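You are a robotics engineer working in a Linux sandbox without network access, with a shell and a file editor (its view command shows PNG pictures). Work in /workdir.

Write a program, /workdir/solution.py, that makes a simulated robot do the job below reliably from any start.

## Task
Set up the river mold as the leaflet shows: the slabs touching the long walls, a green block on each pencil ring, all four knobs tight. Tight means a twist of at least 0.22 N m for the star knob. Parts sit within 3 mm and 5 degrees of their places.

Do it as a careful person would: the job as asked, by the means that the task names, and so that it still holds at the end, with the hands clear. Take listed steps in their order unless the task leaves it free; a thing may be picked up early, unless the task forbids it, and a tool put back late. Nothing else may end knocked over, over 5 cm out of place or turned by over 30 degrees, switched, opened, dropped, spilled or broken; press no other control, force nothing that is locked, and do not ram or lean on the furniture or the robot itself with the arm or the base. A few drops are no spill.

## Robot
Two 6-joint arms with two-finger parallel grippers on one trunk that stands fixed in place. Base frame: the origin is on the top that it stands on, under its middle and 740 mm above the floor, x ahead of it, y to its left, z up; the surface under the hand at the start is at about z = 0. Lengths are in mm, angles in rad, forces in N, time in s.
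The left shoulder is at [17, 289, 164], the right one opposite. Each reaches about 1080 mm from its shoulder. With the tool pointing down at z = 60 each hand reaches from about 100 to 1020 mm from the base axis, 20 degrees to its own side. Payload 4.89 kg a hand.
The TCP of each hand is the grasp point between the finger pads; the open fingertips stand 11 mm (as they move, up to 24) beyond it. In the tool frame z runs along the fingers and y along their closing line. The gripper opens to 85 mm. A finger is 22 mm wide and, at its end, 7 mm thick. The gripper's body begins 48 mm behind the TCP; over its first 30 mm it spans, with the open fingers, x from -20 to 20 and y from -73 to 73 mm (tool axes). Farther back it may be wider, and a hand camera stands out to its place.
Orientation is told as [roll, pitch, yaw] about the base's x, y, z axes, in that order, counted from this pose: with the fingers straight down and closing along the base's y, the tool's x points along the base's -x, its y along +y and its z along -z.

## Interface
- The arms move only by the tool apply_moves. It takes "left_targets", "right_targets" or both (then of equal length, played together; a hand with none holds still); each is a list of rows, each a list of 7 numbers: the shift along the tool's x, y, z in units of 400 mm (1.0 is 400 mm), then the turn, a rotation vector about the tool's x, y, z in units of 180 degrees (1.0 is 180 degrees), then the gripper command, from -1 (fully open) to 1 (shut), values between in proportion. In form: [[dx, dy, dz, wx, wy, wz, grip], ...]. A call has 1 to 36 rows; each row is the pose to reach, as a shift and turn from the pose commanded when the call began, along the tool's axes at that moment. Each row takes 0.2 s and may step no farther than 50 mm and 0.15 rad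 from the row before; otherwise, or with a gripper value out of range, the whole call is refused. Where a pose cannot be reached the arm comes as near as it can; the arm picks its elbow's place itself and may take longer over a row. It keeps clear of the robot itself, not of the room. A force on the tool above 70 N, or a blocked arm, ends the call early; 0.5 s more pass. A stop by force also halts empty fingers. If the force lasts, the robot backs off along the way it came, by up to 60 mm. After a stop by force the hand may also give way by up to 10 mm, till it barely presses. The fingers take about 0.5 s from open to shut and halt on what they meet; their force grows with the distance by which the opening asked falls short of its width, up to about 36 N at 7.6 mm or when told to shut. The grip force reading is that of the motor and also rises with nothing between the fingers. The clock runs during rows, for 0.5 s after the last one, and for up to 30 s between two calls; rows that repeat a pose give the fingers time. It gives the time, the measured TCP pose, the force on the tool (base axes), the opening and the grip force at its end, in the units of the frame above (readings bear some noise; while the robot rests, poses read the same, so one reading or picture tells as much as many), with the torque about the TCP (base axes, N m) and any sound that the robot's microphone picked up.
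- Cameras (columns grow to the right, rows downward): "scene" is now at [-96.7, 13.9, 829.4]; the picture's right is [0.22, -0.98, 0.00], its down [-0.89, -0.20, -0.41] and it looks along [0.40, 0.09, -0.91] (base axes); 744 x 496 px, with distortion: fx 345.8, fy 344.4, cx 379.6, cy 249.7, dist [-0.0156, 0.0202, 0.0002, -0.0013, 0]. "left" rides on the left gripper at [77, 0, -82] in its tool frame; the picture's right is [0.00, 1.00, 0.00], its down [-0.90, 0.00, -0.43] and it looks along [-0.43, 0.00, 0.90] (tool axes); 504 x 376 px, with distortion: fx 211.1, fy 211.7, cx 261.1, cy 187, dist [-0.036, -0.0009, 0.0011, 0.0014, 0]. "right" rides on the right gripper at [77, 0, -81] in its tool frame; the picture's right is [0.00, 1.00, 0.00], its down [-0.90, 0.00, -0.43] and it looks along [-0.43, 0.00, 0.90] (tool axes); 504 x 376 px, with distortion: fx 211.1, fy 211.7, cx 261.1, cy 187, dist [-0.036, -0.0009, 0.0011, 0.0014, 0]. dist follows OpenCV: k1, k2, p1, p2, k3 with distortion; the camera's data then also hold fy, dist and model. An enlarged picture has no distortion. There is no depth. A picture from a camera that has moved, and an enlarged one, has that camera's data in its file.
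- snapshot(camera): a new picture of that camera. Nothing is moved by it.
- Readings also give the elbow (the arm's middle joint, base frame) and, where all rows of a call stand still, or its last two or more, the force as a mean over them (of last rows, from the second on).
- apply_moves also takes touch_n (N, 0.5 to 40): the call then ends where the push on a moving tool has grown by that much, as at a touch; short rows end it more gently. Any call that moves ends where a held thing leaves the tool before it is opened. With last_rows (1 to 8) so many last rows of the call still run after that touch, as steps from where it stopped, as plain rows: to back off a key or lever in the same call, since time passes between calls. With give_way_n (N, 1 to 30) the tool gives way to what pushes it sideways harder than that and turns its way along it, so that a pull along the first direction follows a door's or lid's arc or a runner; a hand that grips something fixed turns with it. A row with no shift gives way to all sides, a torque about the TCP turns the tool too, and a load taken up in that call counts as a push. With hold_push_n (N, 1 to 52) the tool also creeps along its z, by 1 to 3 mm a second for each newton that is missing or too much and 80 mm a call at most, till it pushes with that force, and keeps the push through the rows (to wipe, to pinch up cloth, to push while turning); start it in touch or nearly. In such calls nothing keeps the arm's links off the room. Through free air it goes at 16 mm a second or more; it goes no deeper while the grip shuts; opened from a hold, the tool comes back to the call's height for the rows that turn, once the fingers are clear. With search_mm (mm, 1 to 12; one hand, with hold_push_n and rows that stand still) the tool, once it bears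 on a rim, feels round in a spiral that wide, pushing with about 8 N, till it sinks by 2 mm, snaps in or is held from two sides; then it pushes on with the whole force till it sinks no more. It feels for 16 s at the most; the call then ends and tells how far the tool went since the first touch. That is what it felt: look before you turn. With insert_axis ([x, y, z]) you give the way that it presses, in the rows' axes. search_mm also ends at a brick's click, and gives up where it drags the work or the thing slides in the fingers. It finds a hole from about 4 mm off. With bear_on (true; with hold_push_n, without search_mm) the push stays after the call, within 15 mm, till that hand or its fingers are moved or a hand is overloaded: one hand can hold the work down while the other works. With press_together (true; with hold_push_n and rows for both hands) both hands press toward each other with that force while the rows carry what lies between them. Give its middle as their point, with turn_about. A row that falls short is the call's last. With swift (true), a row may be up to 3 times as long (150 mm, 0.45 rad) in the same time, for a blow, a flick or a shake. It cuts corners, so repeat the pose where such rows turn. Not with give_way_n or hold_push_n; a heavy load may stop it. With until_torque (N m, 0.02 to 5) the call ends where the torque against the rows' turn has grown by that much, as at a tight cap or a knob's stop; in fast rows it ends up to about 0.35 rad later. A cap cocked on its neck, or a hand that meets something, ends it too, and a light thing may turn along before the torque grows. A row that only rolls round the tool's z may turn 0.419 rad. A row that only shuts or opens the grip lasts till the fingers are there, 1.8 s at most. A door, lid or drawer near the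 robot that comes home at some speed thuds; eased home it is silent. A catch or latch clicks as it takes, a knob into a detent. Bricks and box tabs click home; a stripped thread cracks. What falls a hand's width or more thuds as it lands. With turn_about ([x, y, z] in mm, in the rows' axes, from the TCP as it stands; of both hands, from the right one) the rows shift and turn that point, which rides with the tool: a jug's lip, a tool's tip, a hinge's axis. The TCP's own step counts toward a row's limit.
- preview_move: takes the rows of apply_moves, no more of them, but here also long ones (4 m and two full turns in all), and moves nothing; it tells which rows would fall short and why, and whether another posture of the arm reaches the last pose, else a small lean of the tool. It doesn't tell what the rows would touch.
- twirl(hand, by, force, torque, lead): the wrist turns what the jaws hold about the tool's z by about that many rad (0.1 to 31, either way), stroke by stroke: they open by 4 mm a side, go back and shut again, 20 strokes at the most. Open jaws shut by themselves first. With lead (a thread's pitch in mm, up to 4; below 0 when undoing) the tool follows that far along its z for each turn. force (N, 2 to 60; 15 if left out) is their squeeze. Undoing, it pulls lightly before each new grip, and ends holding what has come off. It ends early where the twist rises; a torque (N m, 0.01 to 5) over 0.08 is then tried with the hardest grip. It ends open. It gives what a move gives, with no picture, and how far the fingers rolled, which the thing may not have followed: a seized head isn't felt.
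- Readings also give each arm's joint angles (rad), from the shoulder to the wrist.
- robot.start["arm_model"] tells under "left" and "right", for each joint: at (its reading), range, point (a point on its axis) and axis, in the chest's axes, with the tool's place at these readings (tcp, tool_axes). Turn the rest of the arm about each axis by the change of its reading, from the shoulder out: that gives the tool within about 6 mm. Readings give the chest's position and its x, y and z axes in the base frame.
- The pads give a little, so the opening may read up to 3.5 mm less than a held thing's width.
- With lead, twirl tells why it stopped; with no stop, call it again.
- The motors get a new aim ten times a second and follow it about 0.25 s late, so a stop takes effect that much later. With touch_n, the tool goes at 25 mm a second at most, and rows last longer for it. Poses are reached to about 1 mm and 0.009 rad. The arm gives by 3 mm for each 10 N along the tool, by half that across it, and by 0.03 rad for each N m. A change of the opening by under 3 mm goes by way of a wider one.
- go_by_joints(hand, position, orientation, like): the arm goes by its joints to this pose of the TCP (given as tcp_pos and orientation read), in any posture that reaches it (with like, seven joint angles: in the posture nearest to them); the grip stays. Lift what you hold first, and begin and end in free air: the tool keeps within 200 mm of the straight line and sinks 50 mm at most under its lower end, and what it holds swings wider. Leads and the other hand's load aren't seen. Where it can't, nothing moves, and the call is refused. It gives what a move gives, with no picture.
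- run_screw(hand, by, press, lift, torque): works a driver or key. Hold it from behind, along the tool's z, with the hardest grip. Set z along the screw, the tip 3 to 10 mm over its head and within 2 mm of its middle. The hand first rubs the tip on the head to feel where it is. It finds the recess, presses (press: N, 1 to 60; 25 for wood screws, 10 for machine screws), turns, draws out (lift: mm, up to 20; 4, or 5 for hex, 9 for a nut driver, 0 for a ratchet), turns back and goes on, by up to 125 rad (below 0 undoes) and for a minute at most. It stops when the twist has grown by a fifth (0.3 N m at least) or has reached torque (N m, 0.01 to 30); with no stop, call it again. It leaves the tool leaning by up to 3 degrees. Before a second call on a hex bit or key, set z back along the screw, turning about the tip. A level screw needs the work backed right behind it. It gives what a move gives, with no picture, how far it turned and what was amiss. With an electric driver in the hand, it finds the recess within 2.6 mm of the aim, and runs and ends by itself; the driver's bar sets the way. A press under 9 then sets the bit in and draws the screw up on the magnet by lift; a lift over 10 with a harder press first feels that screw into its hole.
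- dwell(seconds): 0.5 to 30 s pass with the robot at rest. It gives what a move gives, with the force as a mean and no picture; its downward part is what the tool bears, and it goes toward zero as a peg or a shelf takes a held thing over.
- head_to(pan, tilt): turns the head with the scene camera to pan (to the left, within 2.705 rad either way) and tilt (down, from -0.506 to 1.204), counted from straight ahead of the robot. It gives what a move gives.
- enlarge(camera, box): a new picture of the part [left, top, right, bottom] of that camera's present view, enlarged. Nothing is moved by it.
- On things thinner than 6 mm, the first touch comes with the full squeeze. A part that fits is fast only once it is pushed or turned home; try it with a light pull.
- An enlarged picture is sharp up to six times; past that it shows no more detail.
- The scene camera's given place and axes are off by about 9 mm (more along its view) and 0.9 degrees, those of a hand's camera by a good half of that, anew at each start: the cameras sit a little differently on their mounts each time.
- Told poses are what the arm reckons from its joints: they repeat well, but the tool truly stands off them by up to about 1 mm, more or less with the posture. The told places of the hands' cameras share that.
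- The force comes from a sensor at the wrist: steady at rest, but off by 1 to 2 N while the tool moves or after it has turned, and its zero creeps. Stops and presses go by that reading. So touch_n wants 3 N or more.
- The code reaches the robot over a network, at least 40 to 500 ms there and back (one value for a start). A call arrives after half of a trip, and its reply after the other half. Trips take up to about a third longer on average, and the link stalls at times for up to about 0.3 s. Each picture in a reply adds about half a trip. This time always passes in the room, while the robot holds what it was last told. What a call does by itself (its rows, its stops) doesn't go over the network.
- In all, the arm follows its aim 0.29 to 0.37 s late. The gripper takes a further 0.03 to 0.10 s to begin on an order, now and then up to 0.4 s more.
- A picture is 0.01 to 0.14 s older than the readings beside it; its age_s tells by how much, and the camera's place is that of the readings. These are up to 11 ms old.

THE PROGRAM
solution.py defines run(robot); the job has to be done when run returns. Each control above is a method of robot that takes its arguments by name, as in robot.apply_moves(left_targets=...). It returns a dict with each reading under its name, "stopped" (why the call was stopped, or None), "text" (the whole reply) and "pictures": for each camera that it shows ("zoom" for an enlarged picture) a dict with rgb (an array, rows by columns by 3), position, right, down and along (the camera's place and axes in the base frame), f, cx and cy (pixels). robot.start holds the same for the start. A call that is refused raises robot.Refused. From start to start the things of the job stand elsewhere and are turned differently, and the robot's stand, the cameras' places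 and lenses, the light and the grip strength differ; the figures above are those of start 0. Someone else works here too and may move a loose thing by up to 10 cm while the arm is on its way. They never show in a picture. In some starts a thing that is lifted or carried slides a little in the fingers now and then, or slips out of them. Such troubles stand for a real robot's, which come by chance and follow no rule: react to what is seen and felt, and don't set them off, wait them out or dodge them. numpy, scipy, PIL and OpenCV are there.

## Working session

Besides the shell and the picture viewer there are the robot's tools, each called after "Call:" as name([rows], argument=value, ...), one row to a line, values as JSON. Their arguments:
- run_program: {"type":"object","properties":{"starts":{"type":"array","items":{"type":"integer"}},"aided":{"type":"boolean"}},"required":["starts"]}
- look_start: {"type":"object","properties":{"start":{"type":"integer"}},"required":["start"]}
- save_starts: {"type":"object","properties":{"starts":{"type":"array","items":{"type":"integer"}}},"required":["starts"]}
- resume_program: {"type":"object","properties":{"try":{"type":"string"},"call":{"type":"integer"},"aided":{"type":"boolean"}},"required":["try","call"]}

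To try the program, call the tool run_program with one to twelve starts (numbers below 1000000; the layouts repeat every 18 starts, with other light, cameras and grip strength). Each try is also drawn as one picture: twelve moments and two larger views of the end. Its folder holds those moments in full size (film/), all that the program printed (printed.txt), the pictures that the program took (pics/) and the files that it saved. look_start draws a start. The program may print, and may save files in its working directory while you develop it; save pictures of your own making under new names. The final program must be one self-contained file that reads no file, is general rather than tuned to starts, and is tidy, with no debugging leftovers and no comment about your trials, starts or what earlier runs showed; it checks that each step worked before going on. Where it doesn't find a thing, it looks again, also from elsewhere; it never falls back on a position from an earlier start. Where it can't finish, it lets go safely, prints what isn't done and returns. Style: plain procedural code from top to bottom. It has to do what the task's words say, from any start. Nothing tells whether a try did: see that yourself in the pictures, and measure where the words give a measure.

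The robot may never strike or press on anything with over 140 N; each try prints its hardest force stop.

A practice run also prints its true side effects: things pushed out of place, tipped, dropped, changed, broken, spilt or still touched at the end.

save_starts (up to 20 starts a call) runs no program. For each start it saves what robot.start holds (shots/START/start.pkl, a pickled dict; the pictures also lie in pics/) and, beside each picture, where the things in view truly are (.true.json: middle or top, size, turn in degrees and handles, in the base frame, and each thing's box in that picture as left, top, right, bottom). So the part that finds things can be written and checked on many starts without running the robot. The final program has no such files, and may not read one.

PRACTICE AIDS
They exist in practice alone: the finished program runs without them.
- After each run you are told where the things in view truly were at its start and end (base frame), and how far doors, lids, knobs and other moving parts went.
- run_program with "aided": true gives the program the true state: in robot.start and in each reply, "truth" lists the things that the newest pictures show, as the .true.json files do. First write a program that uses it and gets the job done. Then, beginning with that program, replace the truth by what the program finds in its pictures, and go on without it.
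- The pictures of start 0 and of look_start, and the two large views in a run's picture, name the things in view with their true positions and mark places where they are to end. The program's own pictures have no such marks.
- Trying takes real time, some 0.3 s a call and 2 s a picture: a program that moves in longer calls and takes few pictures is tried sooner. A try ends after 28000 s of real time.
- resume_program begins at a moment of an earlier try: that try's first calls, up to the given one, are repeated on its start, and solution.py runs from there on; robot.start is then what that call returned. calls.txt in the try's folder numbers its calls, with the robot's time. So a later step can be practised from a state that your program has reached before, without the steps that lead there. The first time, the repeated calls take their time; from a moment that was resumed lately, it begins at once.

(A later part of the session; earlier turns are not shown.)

View /workdir/runs/013_start16/film.png

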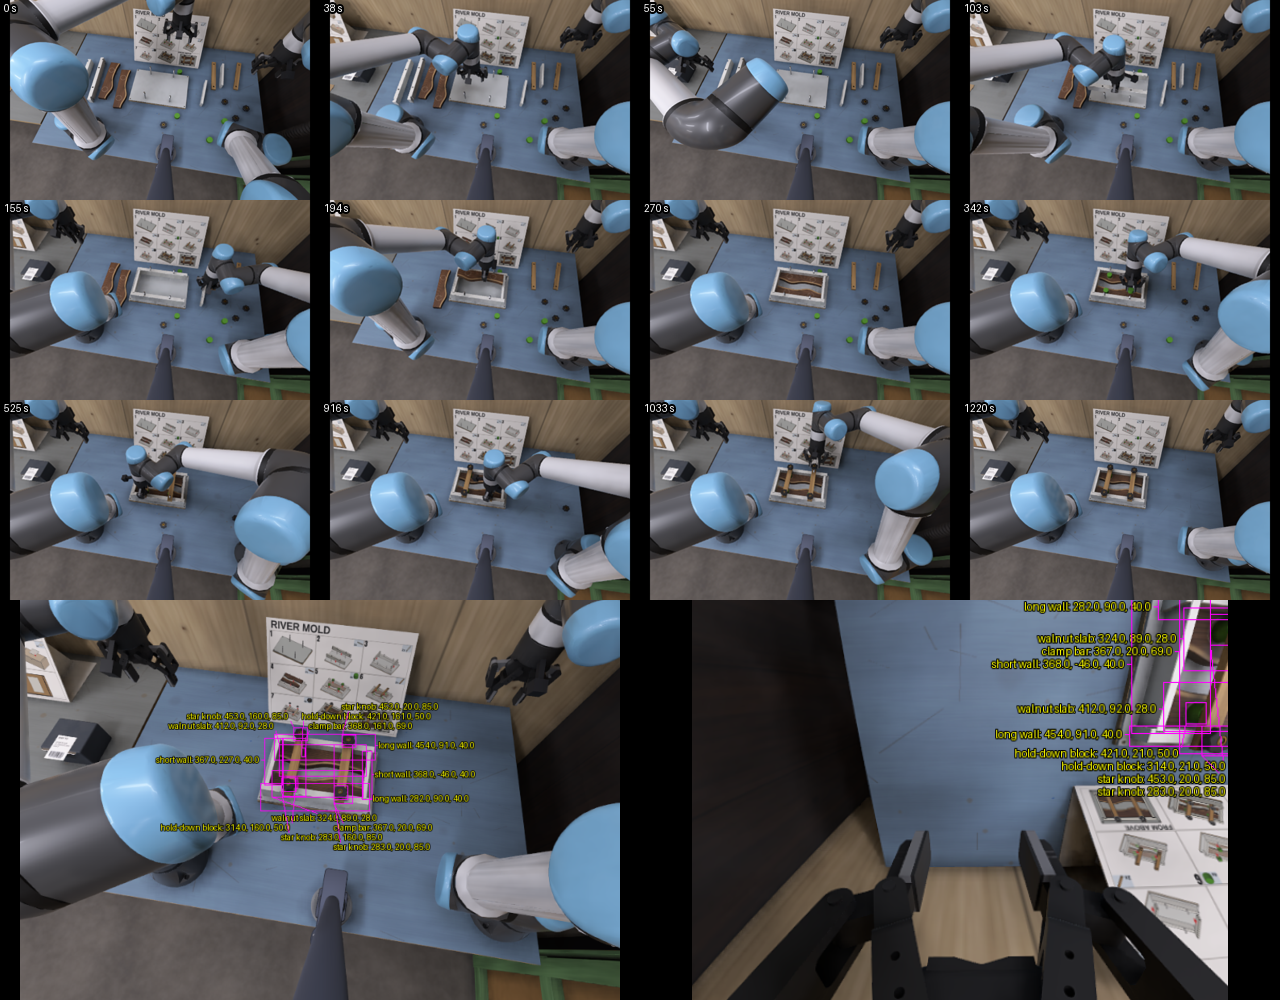

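```bash
cd /workdir && ls && wc -l src/*.py tools/*.py && cat src/a_base.py src/b_motion.py
```

```text
build.sh
pics
pr
py
runs
shots
solution.py
src
start0
tmp
tools
  167 src/a_base.py
  263 src/b_motion.py
  306 src/c_vision.py
  160 src/d_scan.py
   27 src/e_begin.py
  110 src/f_pick.py
   88 src/g_place.py
   64 src/h_run.py
   66 tools/collect.py
   64 tools/dev.py
    6 tools/ed.py
   63 tools/lab.py
   15 tools/montage.py
   16 tools/ortho0.py
   20 tools/probe.py
   42 tools/xlib.py
 1477 total
"""Sets up the river mold: long walls, short walls, slabs, blocks, clamp bars and star knobs.

Lengths are in mm and angles in rad. A pose is (x, y, z, roll, pitch, yaw). A hand's frame has
z up along the wrist, y along the closing line and the camera towards -x. A part's frame has its
origin in the middle of its underside and x along its length.
"""
from itertools import product
from types import SimpleNamespace

import cv2
import numpy as np
from numpy.linalg import inv, norm
from scipy import ndimage
from scipy.interpolate import CubicSpline
from scipy.optimize import least_squares
from scipy.spatial.transform import Rotation

job = SimpleNamespace()  # all that is known about the robot and the bench; filled by begin()


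class Trouble(Exception):
    """A step did not work."""


# ---------------------------------------------------------------- geometry

def frame(pose):
    pose = np.asarray(pose, float)
    matrix = np.zeros(pose.shape[:-1] + (4, 4))
    matrix[..., :3, :3] = Rotation.from_euler("xyz", pose[..., 3:]).as_matrix()
    matrix[..., :3, 3] = pose[..., :3]
    matrix[..., 3, 3] = 1
    return matrix


def pose_of(matrix):
    return np.concatenate([matrix[..., :3, 3], Rotation.from_matrix(matrix[..., :3, :3]).as_euler("xyz")], -1)


def shift(x=0.0, y=0.0, z=0.0, roll=0.0, pitch=0.0, yaw=0.0):
    return frame(np.stack(np.broadcast_arrays(x, y, z, roll, pitch, yaw), -1))


def raised(pose, by):
    return pose + np.array([0, 0, by, 0, 0, 0])


def transform(matrix, points):
    return np.asarray(points, float) @ np.swapaxes(matrix[..., :3, :3], -1, -2) + matrix[..., None, :3, 3]


def apart(first, second):
    return norm(first[:3, 3] - second[:3, 3])


def wrap(angle, period=2 * np.pi):
    return (angle + period / 2) % period - period / 2


def at_height(points, z):
    return np.c_[points, np.full(len(points), float(z))]


def grid(*axes):
    return np.stack(np.meshgrid(*axes, indexing="ij"), -1).reshape(-1, len(axes)).astype(float)


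def rectangle(length, width):
    return np.array([(-1, -1), (1, -1), (1, 1), (-1, 1)]) * (length / 2, width / 2)


def circle(radius, centre=(0, 0), corners=56):
    angles = np.arange(corners) * 2 * np.pi / corners
    return np.c_[radius * np.cos(angles), radius * np.sin(angles)] + centre


def along_outline(outline, count):
    """Evenly spaced points of an anticlockwise outline, and its outward normals there."""
    sides = np.roll(outline, -1, 0) - outline
    lengths = norm(sides, axis=1)
    ends = np.cumsum(lengths)
    way = (np.arange(count) + 0.5) * ends[-1] / count
    k = np.searchsorted(ends, way)
    ahead = sides[k] / lengths[k, None]
    return outline[k] + ahead * (way - ends[k] + lengths[k])[:, None], ahead[:, ::-1] * (1, -1)


# ---------------------------------------------------------------- the kit

PLATE_TOP, STUD_TOP, WALL_TOP = 18.0, 93.5, 62.0
STUDS = grid([-70, 70], [-85, 85])
GROOVE_X = 136.0
RINGS = [(-70, 9.5), (70, 9.5)]
LIVE_EDGE = CubicSpline(np.linspace(-128, 128, 21), [
    -13.0, -14.0, -17.2, -21.7, -26.7, -30.4, -31.7, -30.5, -27.3, -23.0, -19.0,
    -16.3, -15.3, -15.3, -15.9, -16.7, -17.7, -19.1, -21.3, -24.3, -27.2])
LOBE = 2 * np.pi / 7
MIXES = {"light": (1, 0, 0), "white": (1, 0, -0.6), "wood": (1, 0, -1), "green": (-0.3, 1, -0.7),
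         "black": (0, 0, -1)}  # the mix of red, green and blue in which each material stands out


def marking(outline, z, count, mix, look, up=1):
    """An edge on a flat face. Outwards the colour mix 'falls', 'rises' or 'changes', or it is a 'line'."""
    points, normals = along_outline(outline, count)
    outward = at_height(normals, 0)
    return SimpleNamespace(points=at_height(points, z), along=np.cross((0, 0, 1), outward), outward=outward,
                           faces=np.tile([[(0, 0, up), (0, 0, 0)]], (count, 1, 1)), mix=MIXES[mix], look=look)


def prism(outline, low, high, count, mix, chamfer=1.0):
    """A prism's edges with the two faces that meet in each. An edge is part of the silhouette
    where just one of the two faces the camera."""
    points, normals = along_outline(outline, count)
    side = at_height(normals, 0)
    along, rows = np.cross((0, 0, 1), side), []
    for z, up in ((low, -1), (high, 1)):
        cap = at_height(0 * points, up)
        rows.append((at_height(points, z - up * chamfer), along, side, side + cap))
        rows.append((at_height(points - chamfer * normals, z), along, side + cap, cap))
    side = np.cross(at_height(np.roll(outline, -1, 0) - outline, 0), (0, 0, 1))
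    side /= norm(side, axis=1)[:, None]
    for z in np.arange(low + 3, high - 2, 4):
        rows.append((at_height(outline, z), at_height(0 * outline, 1), side, np.roll(side, 1, 0)))
    points, along, first, second = map(np.vstack, zip(*rows))
    return SimpleNamespace(points=points, along=along, outward=first + second, faces=np.stack([first, second], 1),
                           mix=MIXES[mix], look="falls")


def make_kit():
    """The shapes. period is the turn after which one looks the same. It is best gripped across
    its width at x = waist, with the fingertips bite below its top."""
    def kind(name, outline, height, colour, period, markings=(), low=0, chamfer=1.0, waist=0, bite=0):
        length = np.ptp(outline[:, 0])
        rim = np.vstack([outline, along_outline(outline, int(length / 4))[0]])
        return name, SimpleNamespace(
            name=name, outline=outline, length=length, height=height, colour=colour, period=period,
            edges=[prism(outline, low, height, 200 if length > 100 else 70, colour, chamfer), *markings],
            body=np.vstack([at_height(rim, 0), at_height(rim, height)]), middle=shift(z=height / 2),
            round=length < 100, waist=waist, bite=bite)

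    def holes(x, height, look):
        return [marking(circle(4.5, (side * x, 0)), z, 24, "light", look, up)
                for side in (-1, 1) for z, up in ((1, -1), (height - 1, 1))]

    groove = np.array([(-6.5, -10), (-6.5, -5), (6.5, -5), (6.5, -10)])
    wall = np.vstack([(-150, -10), groove - (GROOVE_X, 0), groove + (GROOVE_X, 0), rectangle(300, 20)[1:]])
    xs = np.linspace(-129, 129, 44)
    slab = np.vstack([np.c_[xs, LIVE_EDGE(xs)], (129, 31.5), (-129, 31.5)])
    star = circle(17.1 + 1.9 * np.cos(np.arange(42) * np.pi / 3), corners=42) @ [(0, 1), (-1, 0)]
    rings = [marking(circle(16.8, ring), 20, 40, "light", "line") for ring in RINGS]
    brass = [marking(circle(6.2), 19, 40, "wood", "falls")]
    return dict([
        kind("plate", rectangle(327.2, 217.3), PLATE_TOP, "light", np.pi, low=PLATE_TOP, chamfer=0),
        kind("long wall", wall, 44, "white", np.pi, holes(70, 44, "rises"), bite=20),
        kind("short wall", rectangle(159, 12), 44, "white", np.pi, bite=20),
        kind("slab", slab, 20, "wood", 2 * np.pi, rings, chamfer=0, waist=28, bite=14),
        kind("bar", rectangle(208, 26), 14, "wood", np.pi, holes(85, 14, "changes"), bite=11),
        kind("block", circle(15), 24, "green", 0, bite=18),
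        kind("knob", star, 19, "black", LOBE, brass, low=8, bite=15)])


KIT = make_kit()
COUNTS = {"long wall": 2, "short wall": 2, "slab": 2, "block": 4, "bar": 2, "knob": 4}  # leaflet's order
SHEET = rectangle(297, 420) + (148.5, 0)  # the leaflet, from the middle of its foot
SHEET_PITCH = -1.10


# ---------------------------------------------------------------- the robot's shape and free space

HANDS = ("left", "right")
OTHER = {"left": "right", "right": "left"}
PARK = {"left": np.array([400.0, 480, 300, 0, 0, 0]), "right": np.array([480.0, -320, 300, 0, 0, 0])}
MAST = [((0, 0, 0), (0, 0, 40), 55), ((-90, 0, 88), (52, 0, 88), 34), ((0, 0, 100), (-150, 0, 830), 30),
        ((-110, -40, 850), (-110, 40, 850), 60)]  # capsules: two ends and a radius
SAG = 10.0  # room left under a load, in case it slides in the fingers


def finger_reach(gap):
    """How far the fingertips stand beyond the TCP at this opening."""
    return np.sqrt(57.15 ** 2 - (gap / 2 - 5.5) ** 2) - 33.2


def gripper_boxes(gap):
    """The fingers, the gripper's body and, last, the camera: opposite corners in the hand's frame."""
    tip, half = -finger_reach(gap), gap / 2
    finger = np.array([((-11, half, tip), (11, half + 7, tip + 6)),
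                       ((-11, half, tip + 6), (11, half + 13, tip + 41)),
                       ((-14, half, tip + 42), (14, half + 31, tip + 56)),
                       ((-19, 0.8 * half, tip + 44), (19, half + 14, 52)),
                       ((-10, half + 20, 42), (10, 50 + 0.55 * half, 60)),
                       ((-10, 40, 60), (10, 63 + 0.25 * half, 96))])
    body = [((-16, -30, 50), (16, 30, 78)), ((-36, -38, 85), (56, 38, 125)), ((-104, -15, 78), (-62, 15, 120))]
    return np.vstack([finger, finger * (1, -1, 1), body])


def gripper_points(gap):
    """Points all over the gripper, the closer together the nearer to the fingertips."""
    return np.vstack([grid(*[np.linspace(a, b, int(np.ceil(abs(b - a) / max(7, 8 + low[2] / 12))) + 1)
                             for a, b in zip(low, high)]) for low, high in gripper_boxes(gap)])


def arm_links(hand, poses):
    """The arm's links as capsules from its foot outwards, and whether its joints allow each pose."""
    side, base, hands = (1 if hand == "left" else -1), job.base[hand], frame(poses)
    up = hands[:, :3, 2]
    wrist = hands[:, :3, 3] + 242 * up
    away = norm((wrist - base)[:, :2], axis=1)
    heading = np.arctan2(*(wrist - base).T[1::-1]) + side * np.arcsin(134 / np.maximum(away, 134))
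    ahead = np.c_[np.cos(heading), np.sin(heading), 0 * heading]
    inward = side * np.cross(ahead, (0, 0, 1))
    link = side * np.cross(up, inward)
    bent = norm(link, axis=1)
    link /= np.maximum(bent, 1e-6)[:, None]
    knuckle = wrist - 100 * link
    out, high = ((knuckle - base) * ahead).sum(1), knuckle[:, 2] - base[2]
    span = np.hypot(out, high)
    lean = np.arctan2(out, high) - np.arccos(np.clip((425 ** 2 + span ** 2 - 392 ** 2) / (850 * span), -1, 1))
    elbow = base + 425 * (np.sin(lean)[:, None] * ahead + np.outer(np.cos(lean), (0, 0, 1)))
    twist = np.arccos(np.clip((link * hands[:, :3, 0]).sum(1), -1, 1))
    allowed = ((away > 170) & (wrist[:, 0] > base[0] + 20) & (span > 135) & (span < 800)
               & (twist < 2.95) & (bent > 0.4) & (abs(lean) < 1.5))
    base = base + 0 * wrist
    return [(base * (1, 1, 0), base, 70), (base, base + 150 * inward, 64),
            (base + 138 * inward, elbow + 138 * inward, 54), (elbow + 150 * inward, elbow, 64),
            (elbow + 7 * inward, knuckle - 127 * inward, 42), (knuckle - 140 * inward, knuckle, 44),
            (knuckle - 15 * link, wrist, 44), (wrist + 15 * up, wrist - 110 * up, 42)], allowed


def spheres(capsules, count):
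    centres = np.concatenate([np.linspace(np.atleast_2d(a), np.atleast_2d(b), count, axis=1)
                              for a, b, _ in capsules], axis=1)
    return centres, np.repeat([radius for _, _, radius in capsules], count)


def gap_to_capsules(points, radii, capsules):
    gaps = []
    for a, b, radius in capsules:
        offset, axis = points - np.atleast_2d(a)[:, None], np.atleast_2d(np.subtract(b, a))[:, None]
        part = np.clip((offset * axis).sum(2) / (axis * axis).sum(2), 0, 1)
        gaps.append((norm(offset - part[..., None] * axis, axis=2) - radii).min(1) - radius)
    return np.min(gaps, axis=0)


def gap_to_room(points, radii):
    """A wall stands close behind the bench, and a door with its spring gear close to its right."""
    (near, right), (far, _) = job.bench
    x, y = points[..., 0], points[..., 1]
    gear = np.hypot(np.maximum(abs(x - near - 195) - 95, 0), np.maximum(y - right + 15, 0))
    return (np.min([far - x, y - right + 150, gear], axis=0) - radii).min(1)


def gap_to_leaflet(points, radii):
    x, y, z = np.moveaxis(transform(inv(job.leaflet), points), -1, 0)
    front = x * np.sin(SHEET_PITCH) + z * np.cos(SHEET_PITCH)
    return (np.max([front, -x, abs(y) - 210, z - 268], axis=0) - radii).min(1)


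def obstacles(without=None):
    """For each height of things on the bench, a map of the distance to them (1 mm cells)."""
    solids = [(job.plate, KIT["plate"].outline, PLATE_TOP)] + [(job.plate, circle(4, s), STUD_TOP) for s in STUDS]
    solids += [(p.frame, p.kind.outline, p.frame[2, 3] + p.kind.height)
               for p in job.loose + job.placed if p is not without]
    maps = {}
    for place, outline, top in solids:
        cells = transform(place, at_height(outline, 0))[:, :2] - job.bench[0]
        free = maps.setdefault(round(top), np.ones(np.int32(job.bench[1] - job.bench[0])[::-1], np.uint8))
        cv2.fillPoly(free, [np.int32(cells * 16)], 0, shift=4)
    return {top: cv2.distanceTransform(free, cv2.DIST_L2, 5) for top, free in maps.items()}


def gap_to_things(points, maps):
    column, row = np.moveaxis(np.int32(np.clip(points[..., :2] + 0.5, job.bench[0], job.bench[1] - 1.5)
                                       - job.bench[0]), -1, 0)
    return np.min([np.hypot(distance[row, column], np.maximum(points[..., 2] - top, 0)).min(1)
                   for top, distance in maps.items()], axis=0)


def gaps_round(hand, poses, gap, maps, load, other):
    """The free room round arm, gripper and load at each pose: to the robot itself, with its other
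    hand at the pose other, to the room, and to the things on the bench."""
    links, allowed = arm_links(hand, poses)
    rest = MAST + [(a, b, radius + 15) for a, b, radius in arm_links(OTHER[hand], other[None])[0]]
    rest.append((*transform(frame(other), [(0, 0, 40), (-20, 0, 80)]), 100))
    centres, radii = spheres(links[1:], 7)
    wrist = centres[:, 28:]
    gaps = np.min([(gap_to_capsules(centres, radii, rest) - 8, gap_to_capsules(wrist, 44, links[:3]) - 26),
                   (gap_to_room(centres, radii), gap_to_leaflet(centres, radii) - 10),
                   (gap_to_things(wrist, maps) - 55, wrist[..., 2].min(1) - 75)], axis=1)
    gaps[0, ~allowed] = -100
    k = np.flatnonzero(gaps.min(0) > -30)
    bodies = [(gripper_points(gap), 16)]  # points, and how far the robot keeps them from its own arm
    if load is not None:
        rim = along_outline(load.kind.outline, 90)[0]
        bodies.append((np.vstack([transform(load.held, at_height(rim, z)) for z in (-SAG, load.kind.height)]), 0))
    for body, margin in bodies if len(k) else []:
        points = transform(frame(poses[k]), body)
        own = [(a[k], b[k], radius + margin) for a, b, radius in links[:5]]
        gaps[:, k] = np.minimum(gaps[:, k], [
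            gap_to_capsules(points[:, ::3], 5, rest + own),
            np.minimum(gap_to_room(points, 0), gap_to_leaflet(points, 4)),
            gap_to_things(points, maps) * (points[..., 2].min(1) > 1.5)])
    return gaps


def clearance(hand, poses, gap, maps):
    """The free room at each pose with the other hand parked; 0 or less where it can't be taken."""
    return gaps_round(hand, np.atleast_2d(poses), gap, maps, None, PARK[OTHER[hand]]).min(0)


# ---------------------------------------------------------------- moving

TOOL = shift(pitch=np.pi)  # the tool's axes in the hand's frame


def measured(hand):
    return np.r_[job.reply[hand + "_tcp_pos"] - job.bias[hand], job.reply[hand + "_orientation"]]


def opening(hand):
    return job.reply[hand + "_grip_width"]


def difference(start, goal):
    step = np.subtract(goal, start)
    return np.concatenate([step[..., :3], wrap(step[..., 3:])], -1)


def line(corners, step=42.0):
    """Rows from the first pose through the others, each turning the shorter way."""
    path = []
    for start, way in zip(corners, difference(corners[:-1], corners[1:])):
        count = int(np.ceil(max(norm(way[:3]), 300 * abs(way[3:]).sum(), 1) / step))
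        path += list(np.linspace(start, start + way, count + 1)[1:])
    return path


def rows_for(hand, path):
    steps = inv(frame(job.aim[hand]) @ TOOL) @ frame(path) @ TOOL
    grip = np.clip(1 - (job.gap[hand] - 0.5) / 42.4, -1, 1)
    turns = Rotation.from_matrix(steps[:, :3, :3]).as_rotvec() / np.pi
    return np.c_[steps[:, :3, 3] / 400, turns, np.full(len(path), grip)].tolist()


def play(hand, path, **options):
    """Takes the hand through these poses. Tells whether it got to the last without a stop."""
    while path:
        turned = np.cumsum(abs(difference([job.aim[hand]] + path[:-1], path))[:, 3:].sum(1))
        count = min(36, int((turned < 3.0).sum()))
        now, path = path[:count], path[count:]
        job.reply = job.robot.apply_moves(**{hand + "_targets": rows_for(hand, now)}, **options)
        job.aim[hand] = now[-1].copy()
        miss = difference(now[-1], measured(hand))
        if job.reply["stopped"] or norm(miss[:3]) > 5 or norm(miss[3:]) > 0.06:
            job.aim[hand] = measured(hand)
            return False
    return True


def straight(hand, *goals, step=42.0, rest=0, **options):
    path = line([job.aim[hand], *goals], step)
    return play(hand, path + path[-1:] * rest, **options)


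def set_gap(hand, gap):
    job.gap[hand] = gap
    play(hand, [job.aim[hand]] * 3)


def find_route(start, goal, free):
    """The corners of a way that is free: a direct or level one, else one grown at random from both ends."""
    way = difference(start, goal)
    if free([start, goal]):
        return [start, goal]
    for turn in (way[5], way[5] - np.copysign(2 * np.pi, way[5])):
        for height in max(start[2], goal[2]) + np.array([0, 30, 70, 130]):
            middle = [start + np.r_[way[:5], turn] / 2] if turn != way[5] else []
            corners = [start] + [raised(pose, height - pose[2]) for pose in [start] + middle + [goal]] + [goal]
            if free(corners):
                return corners
    chance, trees = np.random.default_rng(0), ([[start]], [[goal]])

    def nearest(tree, pose):
        return tree[np.argmin(norm(difference([path[-1] for path in tree], pose) * (1, 1, 1, 200, 200, 80), axis=1))]

    for k in range(1200):
        wish = chance.uniform((150, -300, 80, 0, -0.6, -np.pi), (550, 450, 320, 0, 0.6, np.pi))
        path = nearest(trees[k % 2], wish)
        via = path[-1] + difference(path[-1], wish) * chance.uniform(0, 0.6, 6) * chance.uniform(0.2, 1)
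        if free([path[-1], via]):
            trees[k % 2].append(path + [via])
            other = nearest(trees[1 - k % 2], via)
            if free([via, other[-1]]):
                rest, corners = (path + [via] + other[::-1])[::1 - 2 * (k % 2)][1:], [start]
                while rest:
                    last = next((i for i in range(len(rest) - 1, 0, -1) if free([corners[-1], rest[i]])), 0)
                    corners, rest = corners + [rest[last]], rest[last + 1:]
                return corners
    return None


def travel(hand, goal, gap=None):
    """Moves through free air to the goal, clear of all that is known, and comes to rest there."""
    load, maps, other = job.load[hand], obstacles(), job.aim[OTHER[hand]]
    wide = opening(hand) if load else max(job.gap[hand], gap or 0)
    ends = np.array([job.aim[hand], goal])
    at_ends = gaps_round(hand, ends, wide, maps, load, other)

    def roomy(poses):
        """Near its ends the way need be no wider than they are."""
        needed = (at_ends[:, :, None] - 2 + 0.1 * norm((poses - ends[:, None])[..., :2], axis=2)).min(1)
        return (gaps_round(hand, poses, wide, maps, load, other) > np.clip(needed, [[-25], [-25], [0.5]], 8)).all()

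    def free(corners):
        fine = np.array(line(corners, 14))
        return arm_links(hand, fine)[1].all() and roomy(fine[::-5]) and roomy(fine)

    corners = at_ends[:, 1].min() > -2 and find_route(job.aim[hand], goal, free)
    if not corners:
        raise Trouble(f"no way for the {hand} hand to {np.round(goal[:3])}")
    job.gap[hand] = job.gap[hand] if gap is None else gap
    legs = [line([a, b]) + [b] for a, b in zip(corners, corners[1:]) if norm(b - a) > 1e-6]
    if not play(hand, sum(legs, []) + [goal] * 2):
        raise Trouble(f"the {hand} hand stopped on its way: {job.reply['stopped']}")


def park(hand):
    if norm((job.aim[hand] - PARK[hand])[:3]) > 5:
        travel(hand, PARK[hand])
```

```bash
cd /workdir && cat src/c_vision.py
```

```text
# ---------------------------------------------------------------- pictures

MOUNT = np.array([[0, 0.90259, 0.43051, -76.9], [1, 0, 0, 0], [0, 0.43051, -0.90259, 82], [0, 0, 0, 1]])


def camera_frame(shot):
    return shot.told @ frame(job.fix[shot.camera])


def to_pixels(shot, points_in_camera):
    depth = np.maximum(points_in_camera[..., 2:], 1.0)
    return points_in_camera[..., :2] / depth * shot.f + shot.centre


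def project(shot, points):
    return to_pixels(shot, transform(inv(camera_frame(shot)), points))


def sample(image, pixels):
    """The nearest pixels' values; beyond the picture, those of its border."""
    return image[np.int32(np.clip(pixels[..., 1] + 0.5, 0, image.shape[0] - 1)),
                 np.int32(np.clip(pixels[..., 0] + 0.5, 0, image.shape[1] - 1))]


def robot_mask(shot):
    """Where the robot itself fills the picture."""
    capsules = MAST[:3] + [link for hand in HANDS for link in arm_links(hand, job.aim[hand][None])[0]]
    centres, radii = spheres(capsules + [(base, base + (0, 0, 40), 70) for base in job.base.values()], 16)
    centres = transform(inv(camera_frame(shot)), centres[0])
    rows, columns = shot.rgb.shape[:2]
    rays = at_height((grid(np.arange(1.5, rows, 4), np.arange(1.5, columns, 4))[:, ::-1] - shot.centre) / shot.f, 1)
    tangent = np.sqrt(np.maximum(norm(centres, axis=1) ** 2 - (radii + 10) ** 2, 1))
    hits = np.float32(rays / norm(rays, axis=1)[:, None]) @ np.float32(centres / tangent[:, None]).T
    hidden = np.uint8(hits.max(1) > 1).reshape(len(np.arange(1.5, rows, 4)), -1)
    hidden = cv2.resize(cv2.morphologyEx(hidden, cv2.MORPH_CLOSE, np.ones((3, 3))), (columns, rows)) > 0
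    for hand in HANDS:
        for box in gripper_boxes(opening(hand))[:-2 if hand == shot.camera else None]:
            hidden |= silhouette(shot, transform(frame(job.aim[hand]), grid(*box.T)), int(shot.f / 60))
    return hidden


def look(camera, at=None, zoom=1.0):
    """A picture without distortion; with at, enlarged about that point."""
    if at is None:
        picture = job.robot.snapshot(camera=camera)["pictures"][camera]
    else:
        lens = job.lens[camera]
        size = np.array(lens["rgb"].shape[1::-1])
        x, y, z = transform(inv(frame(job.aim[camera]) @ MOUNT @ frame(job.fix[camera])), [at])[0]
        middle = np.clip(np.array([x, y]) / z * lens["f"] + (lens["cx"], lens["cy"]),
                         size / zoom / 2, size - size / zoom / 2)
        box = np.r_[middle - size / zoom / 2, middle + size / zoom / 2]
        picture = job.robot.enlarge(camera=camera, box=[int(v) for v in box])["pictures"]["zoom"]
    told = np.eye(4)
    told[:3, :3] = Rotation.from_matrix(np.c_[picture["right"], picture["down"], picture["along"]]).as_matrix()
    told[:3, 3] = picture["position"]
    f, border = picture["f"], 24
    lens = np.array([[f, 0, picture["cx"]], [0, picture.get("fy", f), picture["cy"]], [0, 0, 1]])
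    ideal = np.array([[f, 0, picture["cx"] + border], [0, f, picture["cy"] + border], [0, 0, 1]])
    rows, columns = picture["rgb"].shape[:2]
    u, v = cv2.initUndistortRectifyMap(lens, np.array(picture.get("dist", [0] * 5), float), None, ideal,
                                       (columns + 2 * border, rows + 2 * border), cv2.CV_32F)
    rgb = cv2.remap(np.float32(picture["rgb"]), u, v, cv2.INTER_CUBIC, borderMode=cv2.BORDER_REPLICATE)
    job.pictures += 1
    shot = SimpleNamespace(camera=camera, rgb=np.maximum(rgb, 0), f=f, centre=ideal[:2, 2], told=told,
                           number=job.pictures, mixes={}, colours={})
    if camera in HANDS:  # the camera's place tells the hand's pose more finely than the readings do
        job.aim[camera] = pose_of(told @ inv(MOUNT))
        job.bias[camera] += 0.3 * (measured(camera) - job.aim[camera])[:3]
    shot.seen = (u > 1) & (u < columns - 2) & (v > 1) & (v < rows - 2) & ~robot_mask(shot)
    return shot


def colours(shot):
    """How much each pixel looks like each material (0 to 1), judged against the bench's blue."""
    def ramp(value, low, high):
        return np.clip((value - low) / (high - low), 0, 1)

    if shot.colours:
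        return shot.colours
    logs = np.log(cv2.GaussianBlur(shot.rgb, (0, 0), 0.8) + 8)
    if shot.camera not in job.blue:
        pixels = project(shot, at_height(grid(*np.linspace(*job.bench, 60).T), 0))
        values = sample(logs, pixels)[sample(shot.seen, pixels)]
        warmth = values[:, 0] - values[:, 2]
        job.blue[shot.camera] = np.median(values[warmth < np.percentile(warmth, 15) + 0.08], axis=0)
    red, green, blue = np.moveaxis(logs - job.blue[shot.camera], -1, 0)
    warm, leafy = red - blue, ramp(green - (red + blue) / 2, 0.2, 0.35)
    bench = np.float32(ramp(warm, 0.17, 0.09) * ramp(red, -1.4, -1.1) * ramp(red, 0.5, 0.35) * (1 - leafy))
    weight = bench * shot.seen + np.float32(1e-3)
    light = red - cv2.blur(np.float32(red) * bench * shot.seen, (121, 121)) / cv2.blur(weight, (121, 121))
    wood = ramp(warm, 0.42, 0.56) * (1 - leafy)
    plain = (1 - wood) * (1 - leafy)
    shot.colours.update(bench=bench, wood=wood, green=leafy,
                        white=plain * (1 - bench) * (0.7 * ramp(light, -1.2, -0.8) + 0.3 * ramp(light, -0.3, 0.2)),
                        light=ramp(warm, 0.62, 0.5) * (1 - bench) * ramp(red, 0.0, 0.3),
                        black=plain * np.maximum(1 - bench, ramp(light, -0.3, -0.5)) * ramp(light, 0.3, 0.0))
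    return shot.colours


def silhouette(shot, points, grow=2):
    mask = np.zeros(shot.rgb.shape[:2], np.uint8)
    points = transform(inv(camera_frame(shot)), points)
    pixels = to_pixels(shot, points[points[:, 2] > 10])
    if len(pixels) > 2:
        hull = cv2.convexHull(np.int32(np.round(pixels)))
        cv2.fillConvexPoly(mask, hull, 1)
        cv2.polylines(mask, [hull], True, 1, 2 * grow)
    return mask > 0


def shadow_of(shot, things, grow=2):
    """The pixels that these things cover."""
    mask = np.zeros(shot.seen.shape, bool)
    for thing in things:
        mask |= silhouette(shot, transform(thing.frame, thing.kind.body), grow)
    return mask


def without(shot, hidden):
    return SimpleNamespace(**{**vars(shot), "seen": shot.seen & ~hidden})


# ---------------------------------------------------------------- finding shapes in pictures

def edge_in_picture(shot, feature, in_camera):
    """The points of an edge that face the camera, their pixels, outward normals and pixels per mm."""
    facing = ((inv(in_camera)[:3, 3] - feature.points)[:, None] * feature.faces).sum(2) > 0
    shown = facing[:, 0] != facing[:, 1]
    points = feature.points[shown]
    pixels, ahead, outward = (to_pixels(shot, transform(in_camera, points + step))
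                              for step in (0, feature.along[shown], feature.outward[shown]))
    normals = (ahead - pixels)[:, ::-1] * (1, -1)
    normals /= np.maximum(norm(normals, axis=1), 1e-9)[:, None]
    normals *= np.sign(((outward - pixels) * normals).sum(1))[:, None]
    return points, pixels, normals, shot.f / np.maximum(transform(in_camera, points)[:, 2:], 40)


def trace_edge(shot, feature, in_camera, reach):
    """Looks for an edge within reach (mm) of where it is expected. Gives the model's points that
    are in view, the pixels found for them, the edge's normals there and which were clear."""
    points, pixels, normals, scale = edge_in_picture(shot, feature, in_camera)
    keep = sample(shot.seen, pixels + 2 * normals) & sample(shot.seen, pixels - 2 * normals)
    points, pixels, normals, wide = points[keep], pixels[keep], normals[keep], np.clip(reach * scale[keep], 1.5, 60)
    if not keep.any():
        return points, pixels, normals, np.zeros(0, bool)
    steps = np.arange(-wide.max() - 3, wide.max() + 3, 0.5)
    across = pixels[:, None] + steps[:, None] * normals[:, None]
    if feature.mix not in shot.mixes:
        shot.mixes[feature.mix] = cv2.GaussianBlur(shot.rgb @ np.float32(feature.mix), (0, 0), 0.7)
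    profile = ndimage.map_coordinates(shot.mixes[feature.mix], [across[..., 1], across[..., 0]],
                                      order=1, mode="nearest")
    slope = 2 * ndimage.gaussian_filter1d(profile, 1.3, axis=1, order=1)
    answer = {"falls": -slope, "rises": slope, "changes": abs(slope),
              "line": -6 * ndimage.gaussian_filter1d(slope, 1.5, axis=1, order=1)}[feature.look]
    peaks = (answer >= np.roll(answer, 1, 1)) & (answer > np.roll(answer, -1, 1)) & (abs(steps) < wide)
    peaks &= sample(shot.seen, across)
    best = np.argmax(answer * peaks * (1 - 0.5 * (steps / wide) ** 2), axis=1)
    rows = np.arange(len(best))
    before, top, after = (answer[rows, (best + k) % len(steps)] for k in (-1, 0, 1))
    offset = steps[best] + 0.25 * np.clip((after - before) / np.maximum(2 * top - before - after, 1e-6), -1, 1)
    return points, pixels + offset[:, None] * normals, normals, peaks[rows, best] & (top > 1.5)


def fit_edges(shots, edges, in_camera, spread, reaches):
    """Finds the numbers x, each about 0 +- spread, at which in_camera(x, shot) lays the edges onto
    the pictures. Gives x and the share of the edges in view that agree."""
    spread = np.array(spread, float)
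    x, unit = np.zeros(len(spread)), np.eye(len(spread))

    def misses(scaled):
        return np.concatenate([((to_pixels(shot, transform(in_camera(scaled * spread, shot), points)) - pixels)
                                * normals).sum(1)[clear] for shot, (points, pixels, normals, clear) in traces])

    for reach in reaches:
        traces = [(shot, [np.concatenate(parts) for parts in zip(*[
            trace_edge(shot, feature, in_camera(x * spread, shot), reach) for feature in edges])]) for shot in shots]
        miss = misses(x)
        if len(miss) < 12:
            return x * spread, 0.0
        slopes = np.array([(misses(x + 1e-3 * step) - miss) / 1e-3 for step in unit])
        for _ in range(6):
            weighted = slopes / (max(0.4, 1.5 * np.percentile(abs(miss), 75)) ** 2 + miss ** 2)
            x = x - np.linalg.solve(weighted @ slopes.T + 9 * unit, weighted @ miss + 9 * x)
            miss = misses(x)
    allowed = np.concatenate([np.full(trace[3].sum(), max(1.3, shot.f / 250)) for shot, trace in traces])
    return x * spread, (abs(miss) < allowed).sum() / sum(len(trace[3]) for _, trace in traces)


LEVEL = (8, 8, 0.2, 0.001, 0.001, 0.3)  # how far the pose of something that lies flat may be off


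def fit_thing(shots, kind, place, spread=LEVEL, reaches=(5, 3, 1.5), pivot=None):
    """Refines a thing's place by shifts and turns in the axes of pivot (else level, about its middle)."""
    pivot = shift(*(place @ kind.middle)[:3, 3]) if pivot is None else pivot
    before, after = {id(shot): inv(camera_frame(shot)) @ pivot for shot in shots}, inv(pivot) @ place
    x, share = fit_edges(shots, kind.edges, lambda x, shot: before[id(shot)] @ frame(x) @ after, spread, reaches)
    return pivot @ frame(x) @ after, share


def search_outline(shot, likeness, feature, places, positions, slack):
    """Shifts each of the places to each of the positions. Gives for each position the place with
    which the colour best fills the silhouette and ends within slack (mm) of it, and a score up to 1."""
    inside, outside = np.float32(likeness * shot.seen), np.float32(np.where(shot.seen, likeness, 0.3))
    to_camera, centre = inv(camera_frame(shot)), positions.mean(0)
    moves = np.float32((positions - centre) @ to_camera[:3, :3].T)[:, None]
    scores = np.zeros((len(places), len(positions)))
    length, width, _ = np.ptp(feature.points, axis=0)  # the ends of a slender thing get more weight
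    for score, place in zip(scores, places):
        in_camera = to_camera @ shift(*centre) @ place
        points, _, normals, scale = edge_in_picture(shot, feature, in_camera)
        weights = np.cumsum(np.where(abs(points[:, 0]) > length / 2 - 1.1, max(length / width / 2, 1), 1))
        some = np.searchsorted(weights, np.linspace(0, weights[-1], 48, endpoint=False))
        points = np.float32(transform(in_camera, points[some]))
        margin = (np.maximum(slack * scale, 1.5) * normals)[some]
        k = np.flatnonzero(sample(inside, to_pixels(shot, moves + points[::6]) - margin[::6]).mean(1) > 0.5)
        pixels = to_pixels(shot, moves[k] + points)
        score[k] = sample(inside, pixels - margin).mean(1) - sample(outside, pixels + margin).mean(1)
    return scores.argmax(0), scores.max(0)


def best_place(shot, patch, kind, lie=np.eye(4), step=3.0):
    """Where a thing that lies in this way explains a patch of the picture best, and a score."""
    middle = (lie @ kind.middle)[:3, 3]
    cells = at_height(grid(*[np.arange(*span, step) for span in job.bench.T]), 0)
    cells = cells[sample(patch, project(shot, cells + middle))]
    if not len(cells):
        return lie, 0.0
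    period = kind.period if abs(lie[2, 2]) > 0.99 else 2 * np.pi
    places = [shift(yaw=yaw) @ lie for yaw in np.arange(0, period + 1e-6, min(14 / kind.length, 0.22))]
    best, scores = search_outline(shot, colours(shot)[kind.colour], kind.edges[0], places, cells, 1.2 * step)
    k = np.argmax(scores)
    return shift(*cells[k]) @ places[best[k]], scores[k]


def judge(shot, kind, place):
    """How much of a thing's silhouette is in view, and how well its colour stops there: all round,
    and at the worse of its ends."""
    points, pixels, normals, scale = edge_in_picture(shot, kind.edges[0], inv(camera_frame(shot)) @ place)
    margin, likeness = (1.2 + 1.5 * scale) * normals, colours(shot)[kind.colour]
    in_view = sample(shot.seen, pixels + margin) & sample(shot.seen, pixels - margin)
    step = sample(likeness, pixels - margin) - sample(likeness, pixels + margin)
    ends = [] if kind.round else [side * points[:, 0] > kind.length / 2 - 1.1 for side in (-1, 1)]
    scores = [(step[in_view & group] > 0.25).mean() for group in [True] + ends if (in_view & group).sum() > 2]
    return SimpleNamespace(in_view=in_view.mean(), score=min(scores, default=0),
                           ends=sum(in_view[end].sum() > 2 for end in ends) + 2 * kind.round)


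def find_bench(shot):
    cells = grid(np.arange(-200, 1000, 2.0), np.arange(-800, 1000, 2.0))
    pixels = project(shot, at_height(cells, 0))
    blue = sample(colours(shot)["bench"] * shot.seen, pixels).reshape(600, -1) > 0.5
    patches, _ = ndimage.label(cv2.morphologyEx(np.uint8(blue), cv2.MORPH_OPEN, np.ones((11, 11))))
    blue = (patches > 0) & (np.bincount(patches.ravel())[patches] > 2000)
    xs, ys = np.flatnonzero(blue.sum(1) > 40), np.flatnonzero(blue.sum(0) > 40)
    if len(xs) < 200 or len(ys) < 200:
        raise Trouble("the bench isn't in view")
    job.bench = cells.reshape(600, -1, 2)[[xs[0], xs[-1]], [ys[0], ys[-1]]]


def find_plate(shot):
    job.plate, score = best_place(shot, colours(shot)["light"] > 0.5, KIT["plate"], step=7.0)
    _, share = fit_thing([shot], KIT["plate"], job.plate, (20, 20, 20, 0.02, 0.02, 0.1), (12, 8, 5))
    if score + share < 1.3:
        raise Trouble("the mold's plate isn't in view")


def find_leaflet(shot):
    """The leaflet leans behind the plate, facing the robot."""
    feet = grid(np.arange(job.plate[0, 3] + 100, job.bench[1, 0] - 100, 3),
                np.arange(job.bench[0, 1] + 200, job.bench[1, 1] - 200, 4), [0])
    yaws = np.arange(-0.3, 0.3, 0.02)
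    best, scores = search_outline(shot, colours(shot)["light"], marking(SHEET, 0, 48, "light", "falls"),
                                  [shift(pitch=SHEET_PITCH, yaw=yaw) for yaw in yaws], feet, 5)
    if scores.max() < 0.3:
        raise Trouble("the leaflet isn't in view")
    job.leaflet = shift(*feet[np.argmax(scores)], yaw=yaws[best[np.argmax(scores)]])


def calibrate(hand):
    """Sees the plate from four sides, which tells its place and how the camera sits on the hand."""
    park(OTHER[hand])
    shots = []
    side = 1 if hand == "right" else -1
    for x, y, z, yaw in [(-70, 35, 190, -1.4), (-35, -30, 160, 0), (-70, -35, 190, 1.5), (30, 0, 210, 2.9)]:
        travel(hand, np.r_[job.plate[:2, 3] + (x, side * y), z, 0, 0, side * yaw], 85)
        shots.append(look(hand))
    plate = job.plate

    def in_camera(x, shot):
        return inv(shot.told @ frame(x[:6])) @ plate @ frame(x[6:])

    x, share = fit_edges(shots, KIT["plate"].edges, in_camera,
                         [5, 5, 5, 0.01, 0.01, 0.01, 20, 20, 0.01, 0.001, 0.001, 0.06], (30, 20, 12, 6, 3, 2))
    if share < 0.7:
        raise Trouble(f"the {hand} camera doesn't make out the plate")
    job.fix[hand], job.plate = x[:6], plate @ shift(x[6], x[7], yaw=x[11])
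    job.plate_for[hand] = job.plate
    return shots


def calibrate_scene(shot):
    job.fix["scene"], _ = fit_edges([shot], KIT["plate"].edges, lambda x, _: inv(shot.told @ frame(x)) @ job.plate,
                                    [6, 6, 10, 0.015, 0.015, 0.015], (30, 15, 6, 4))
```

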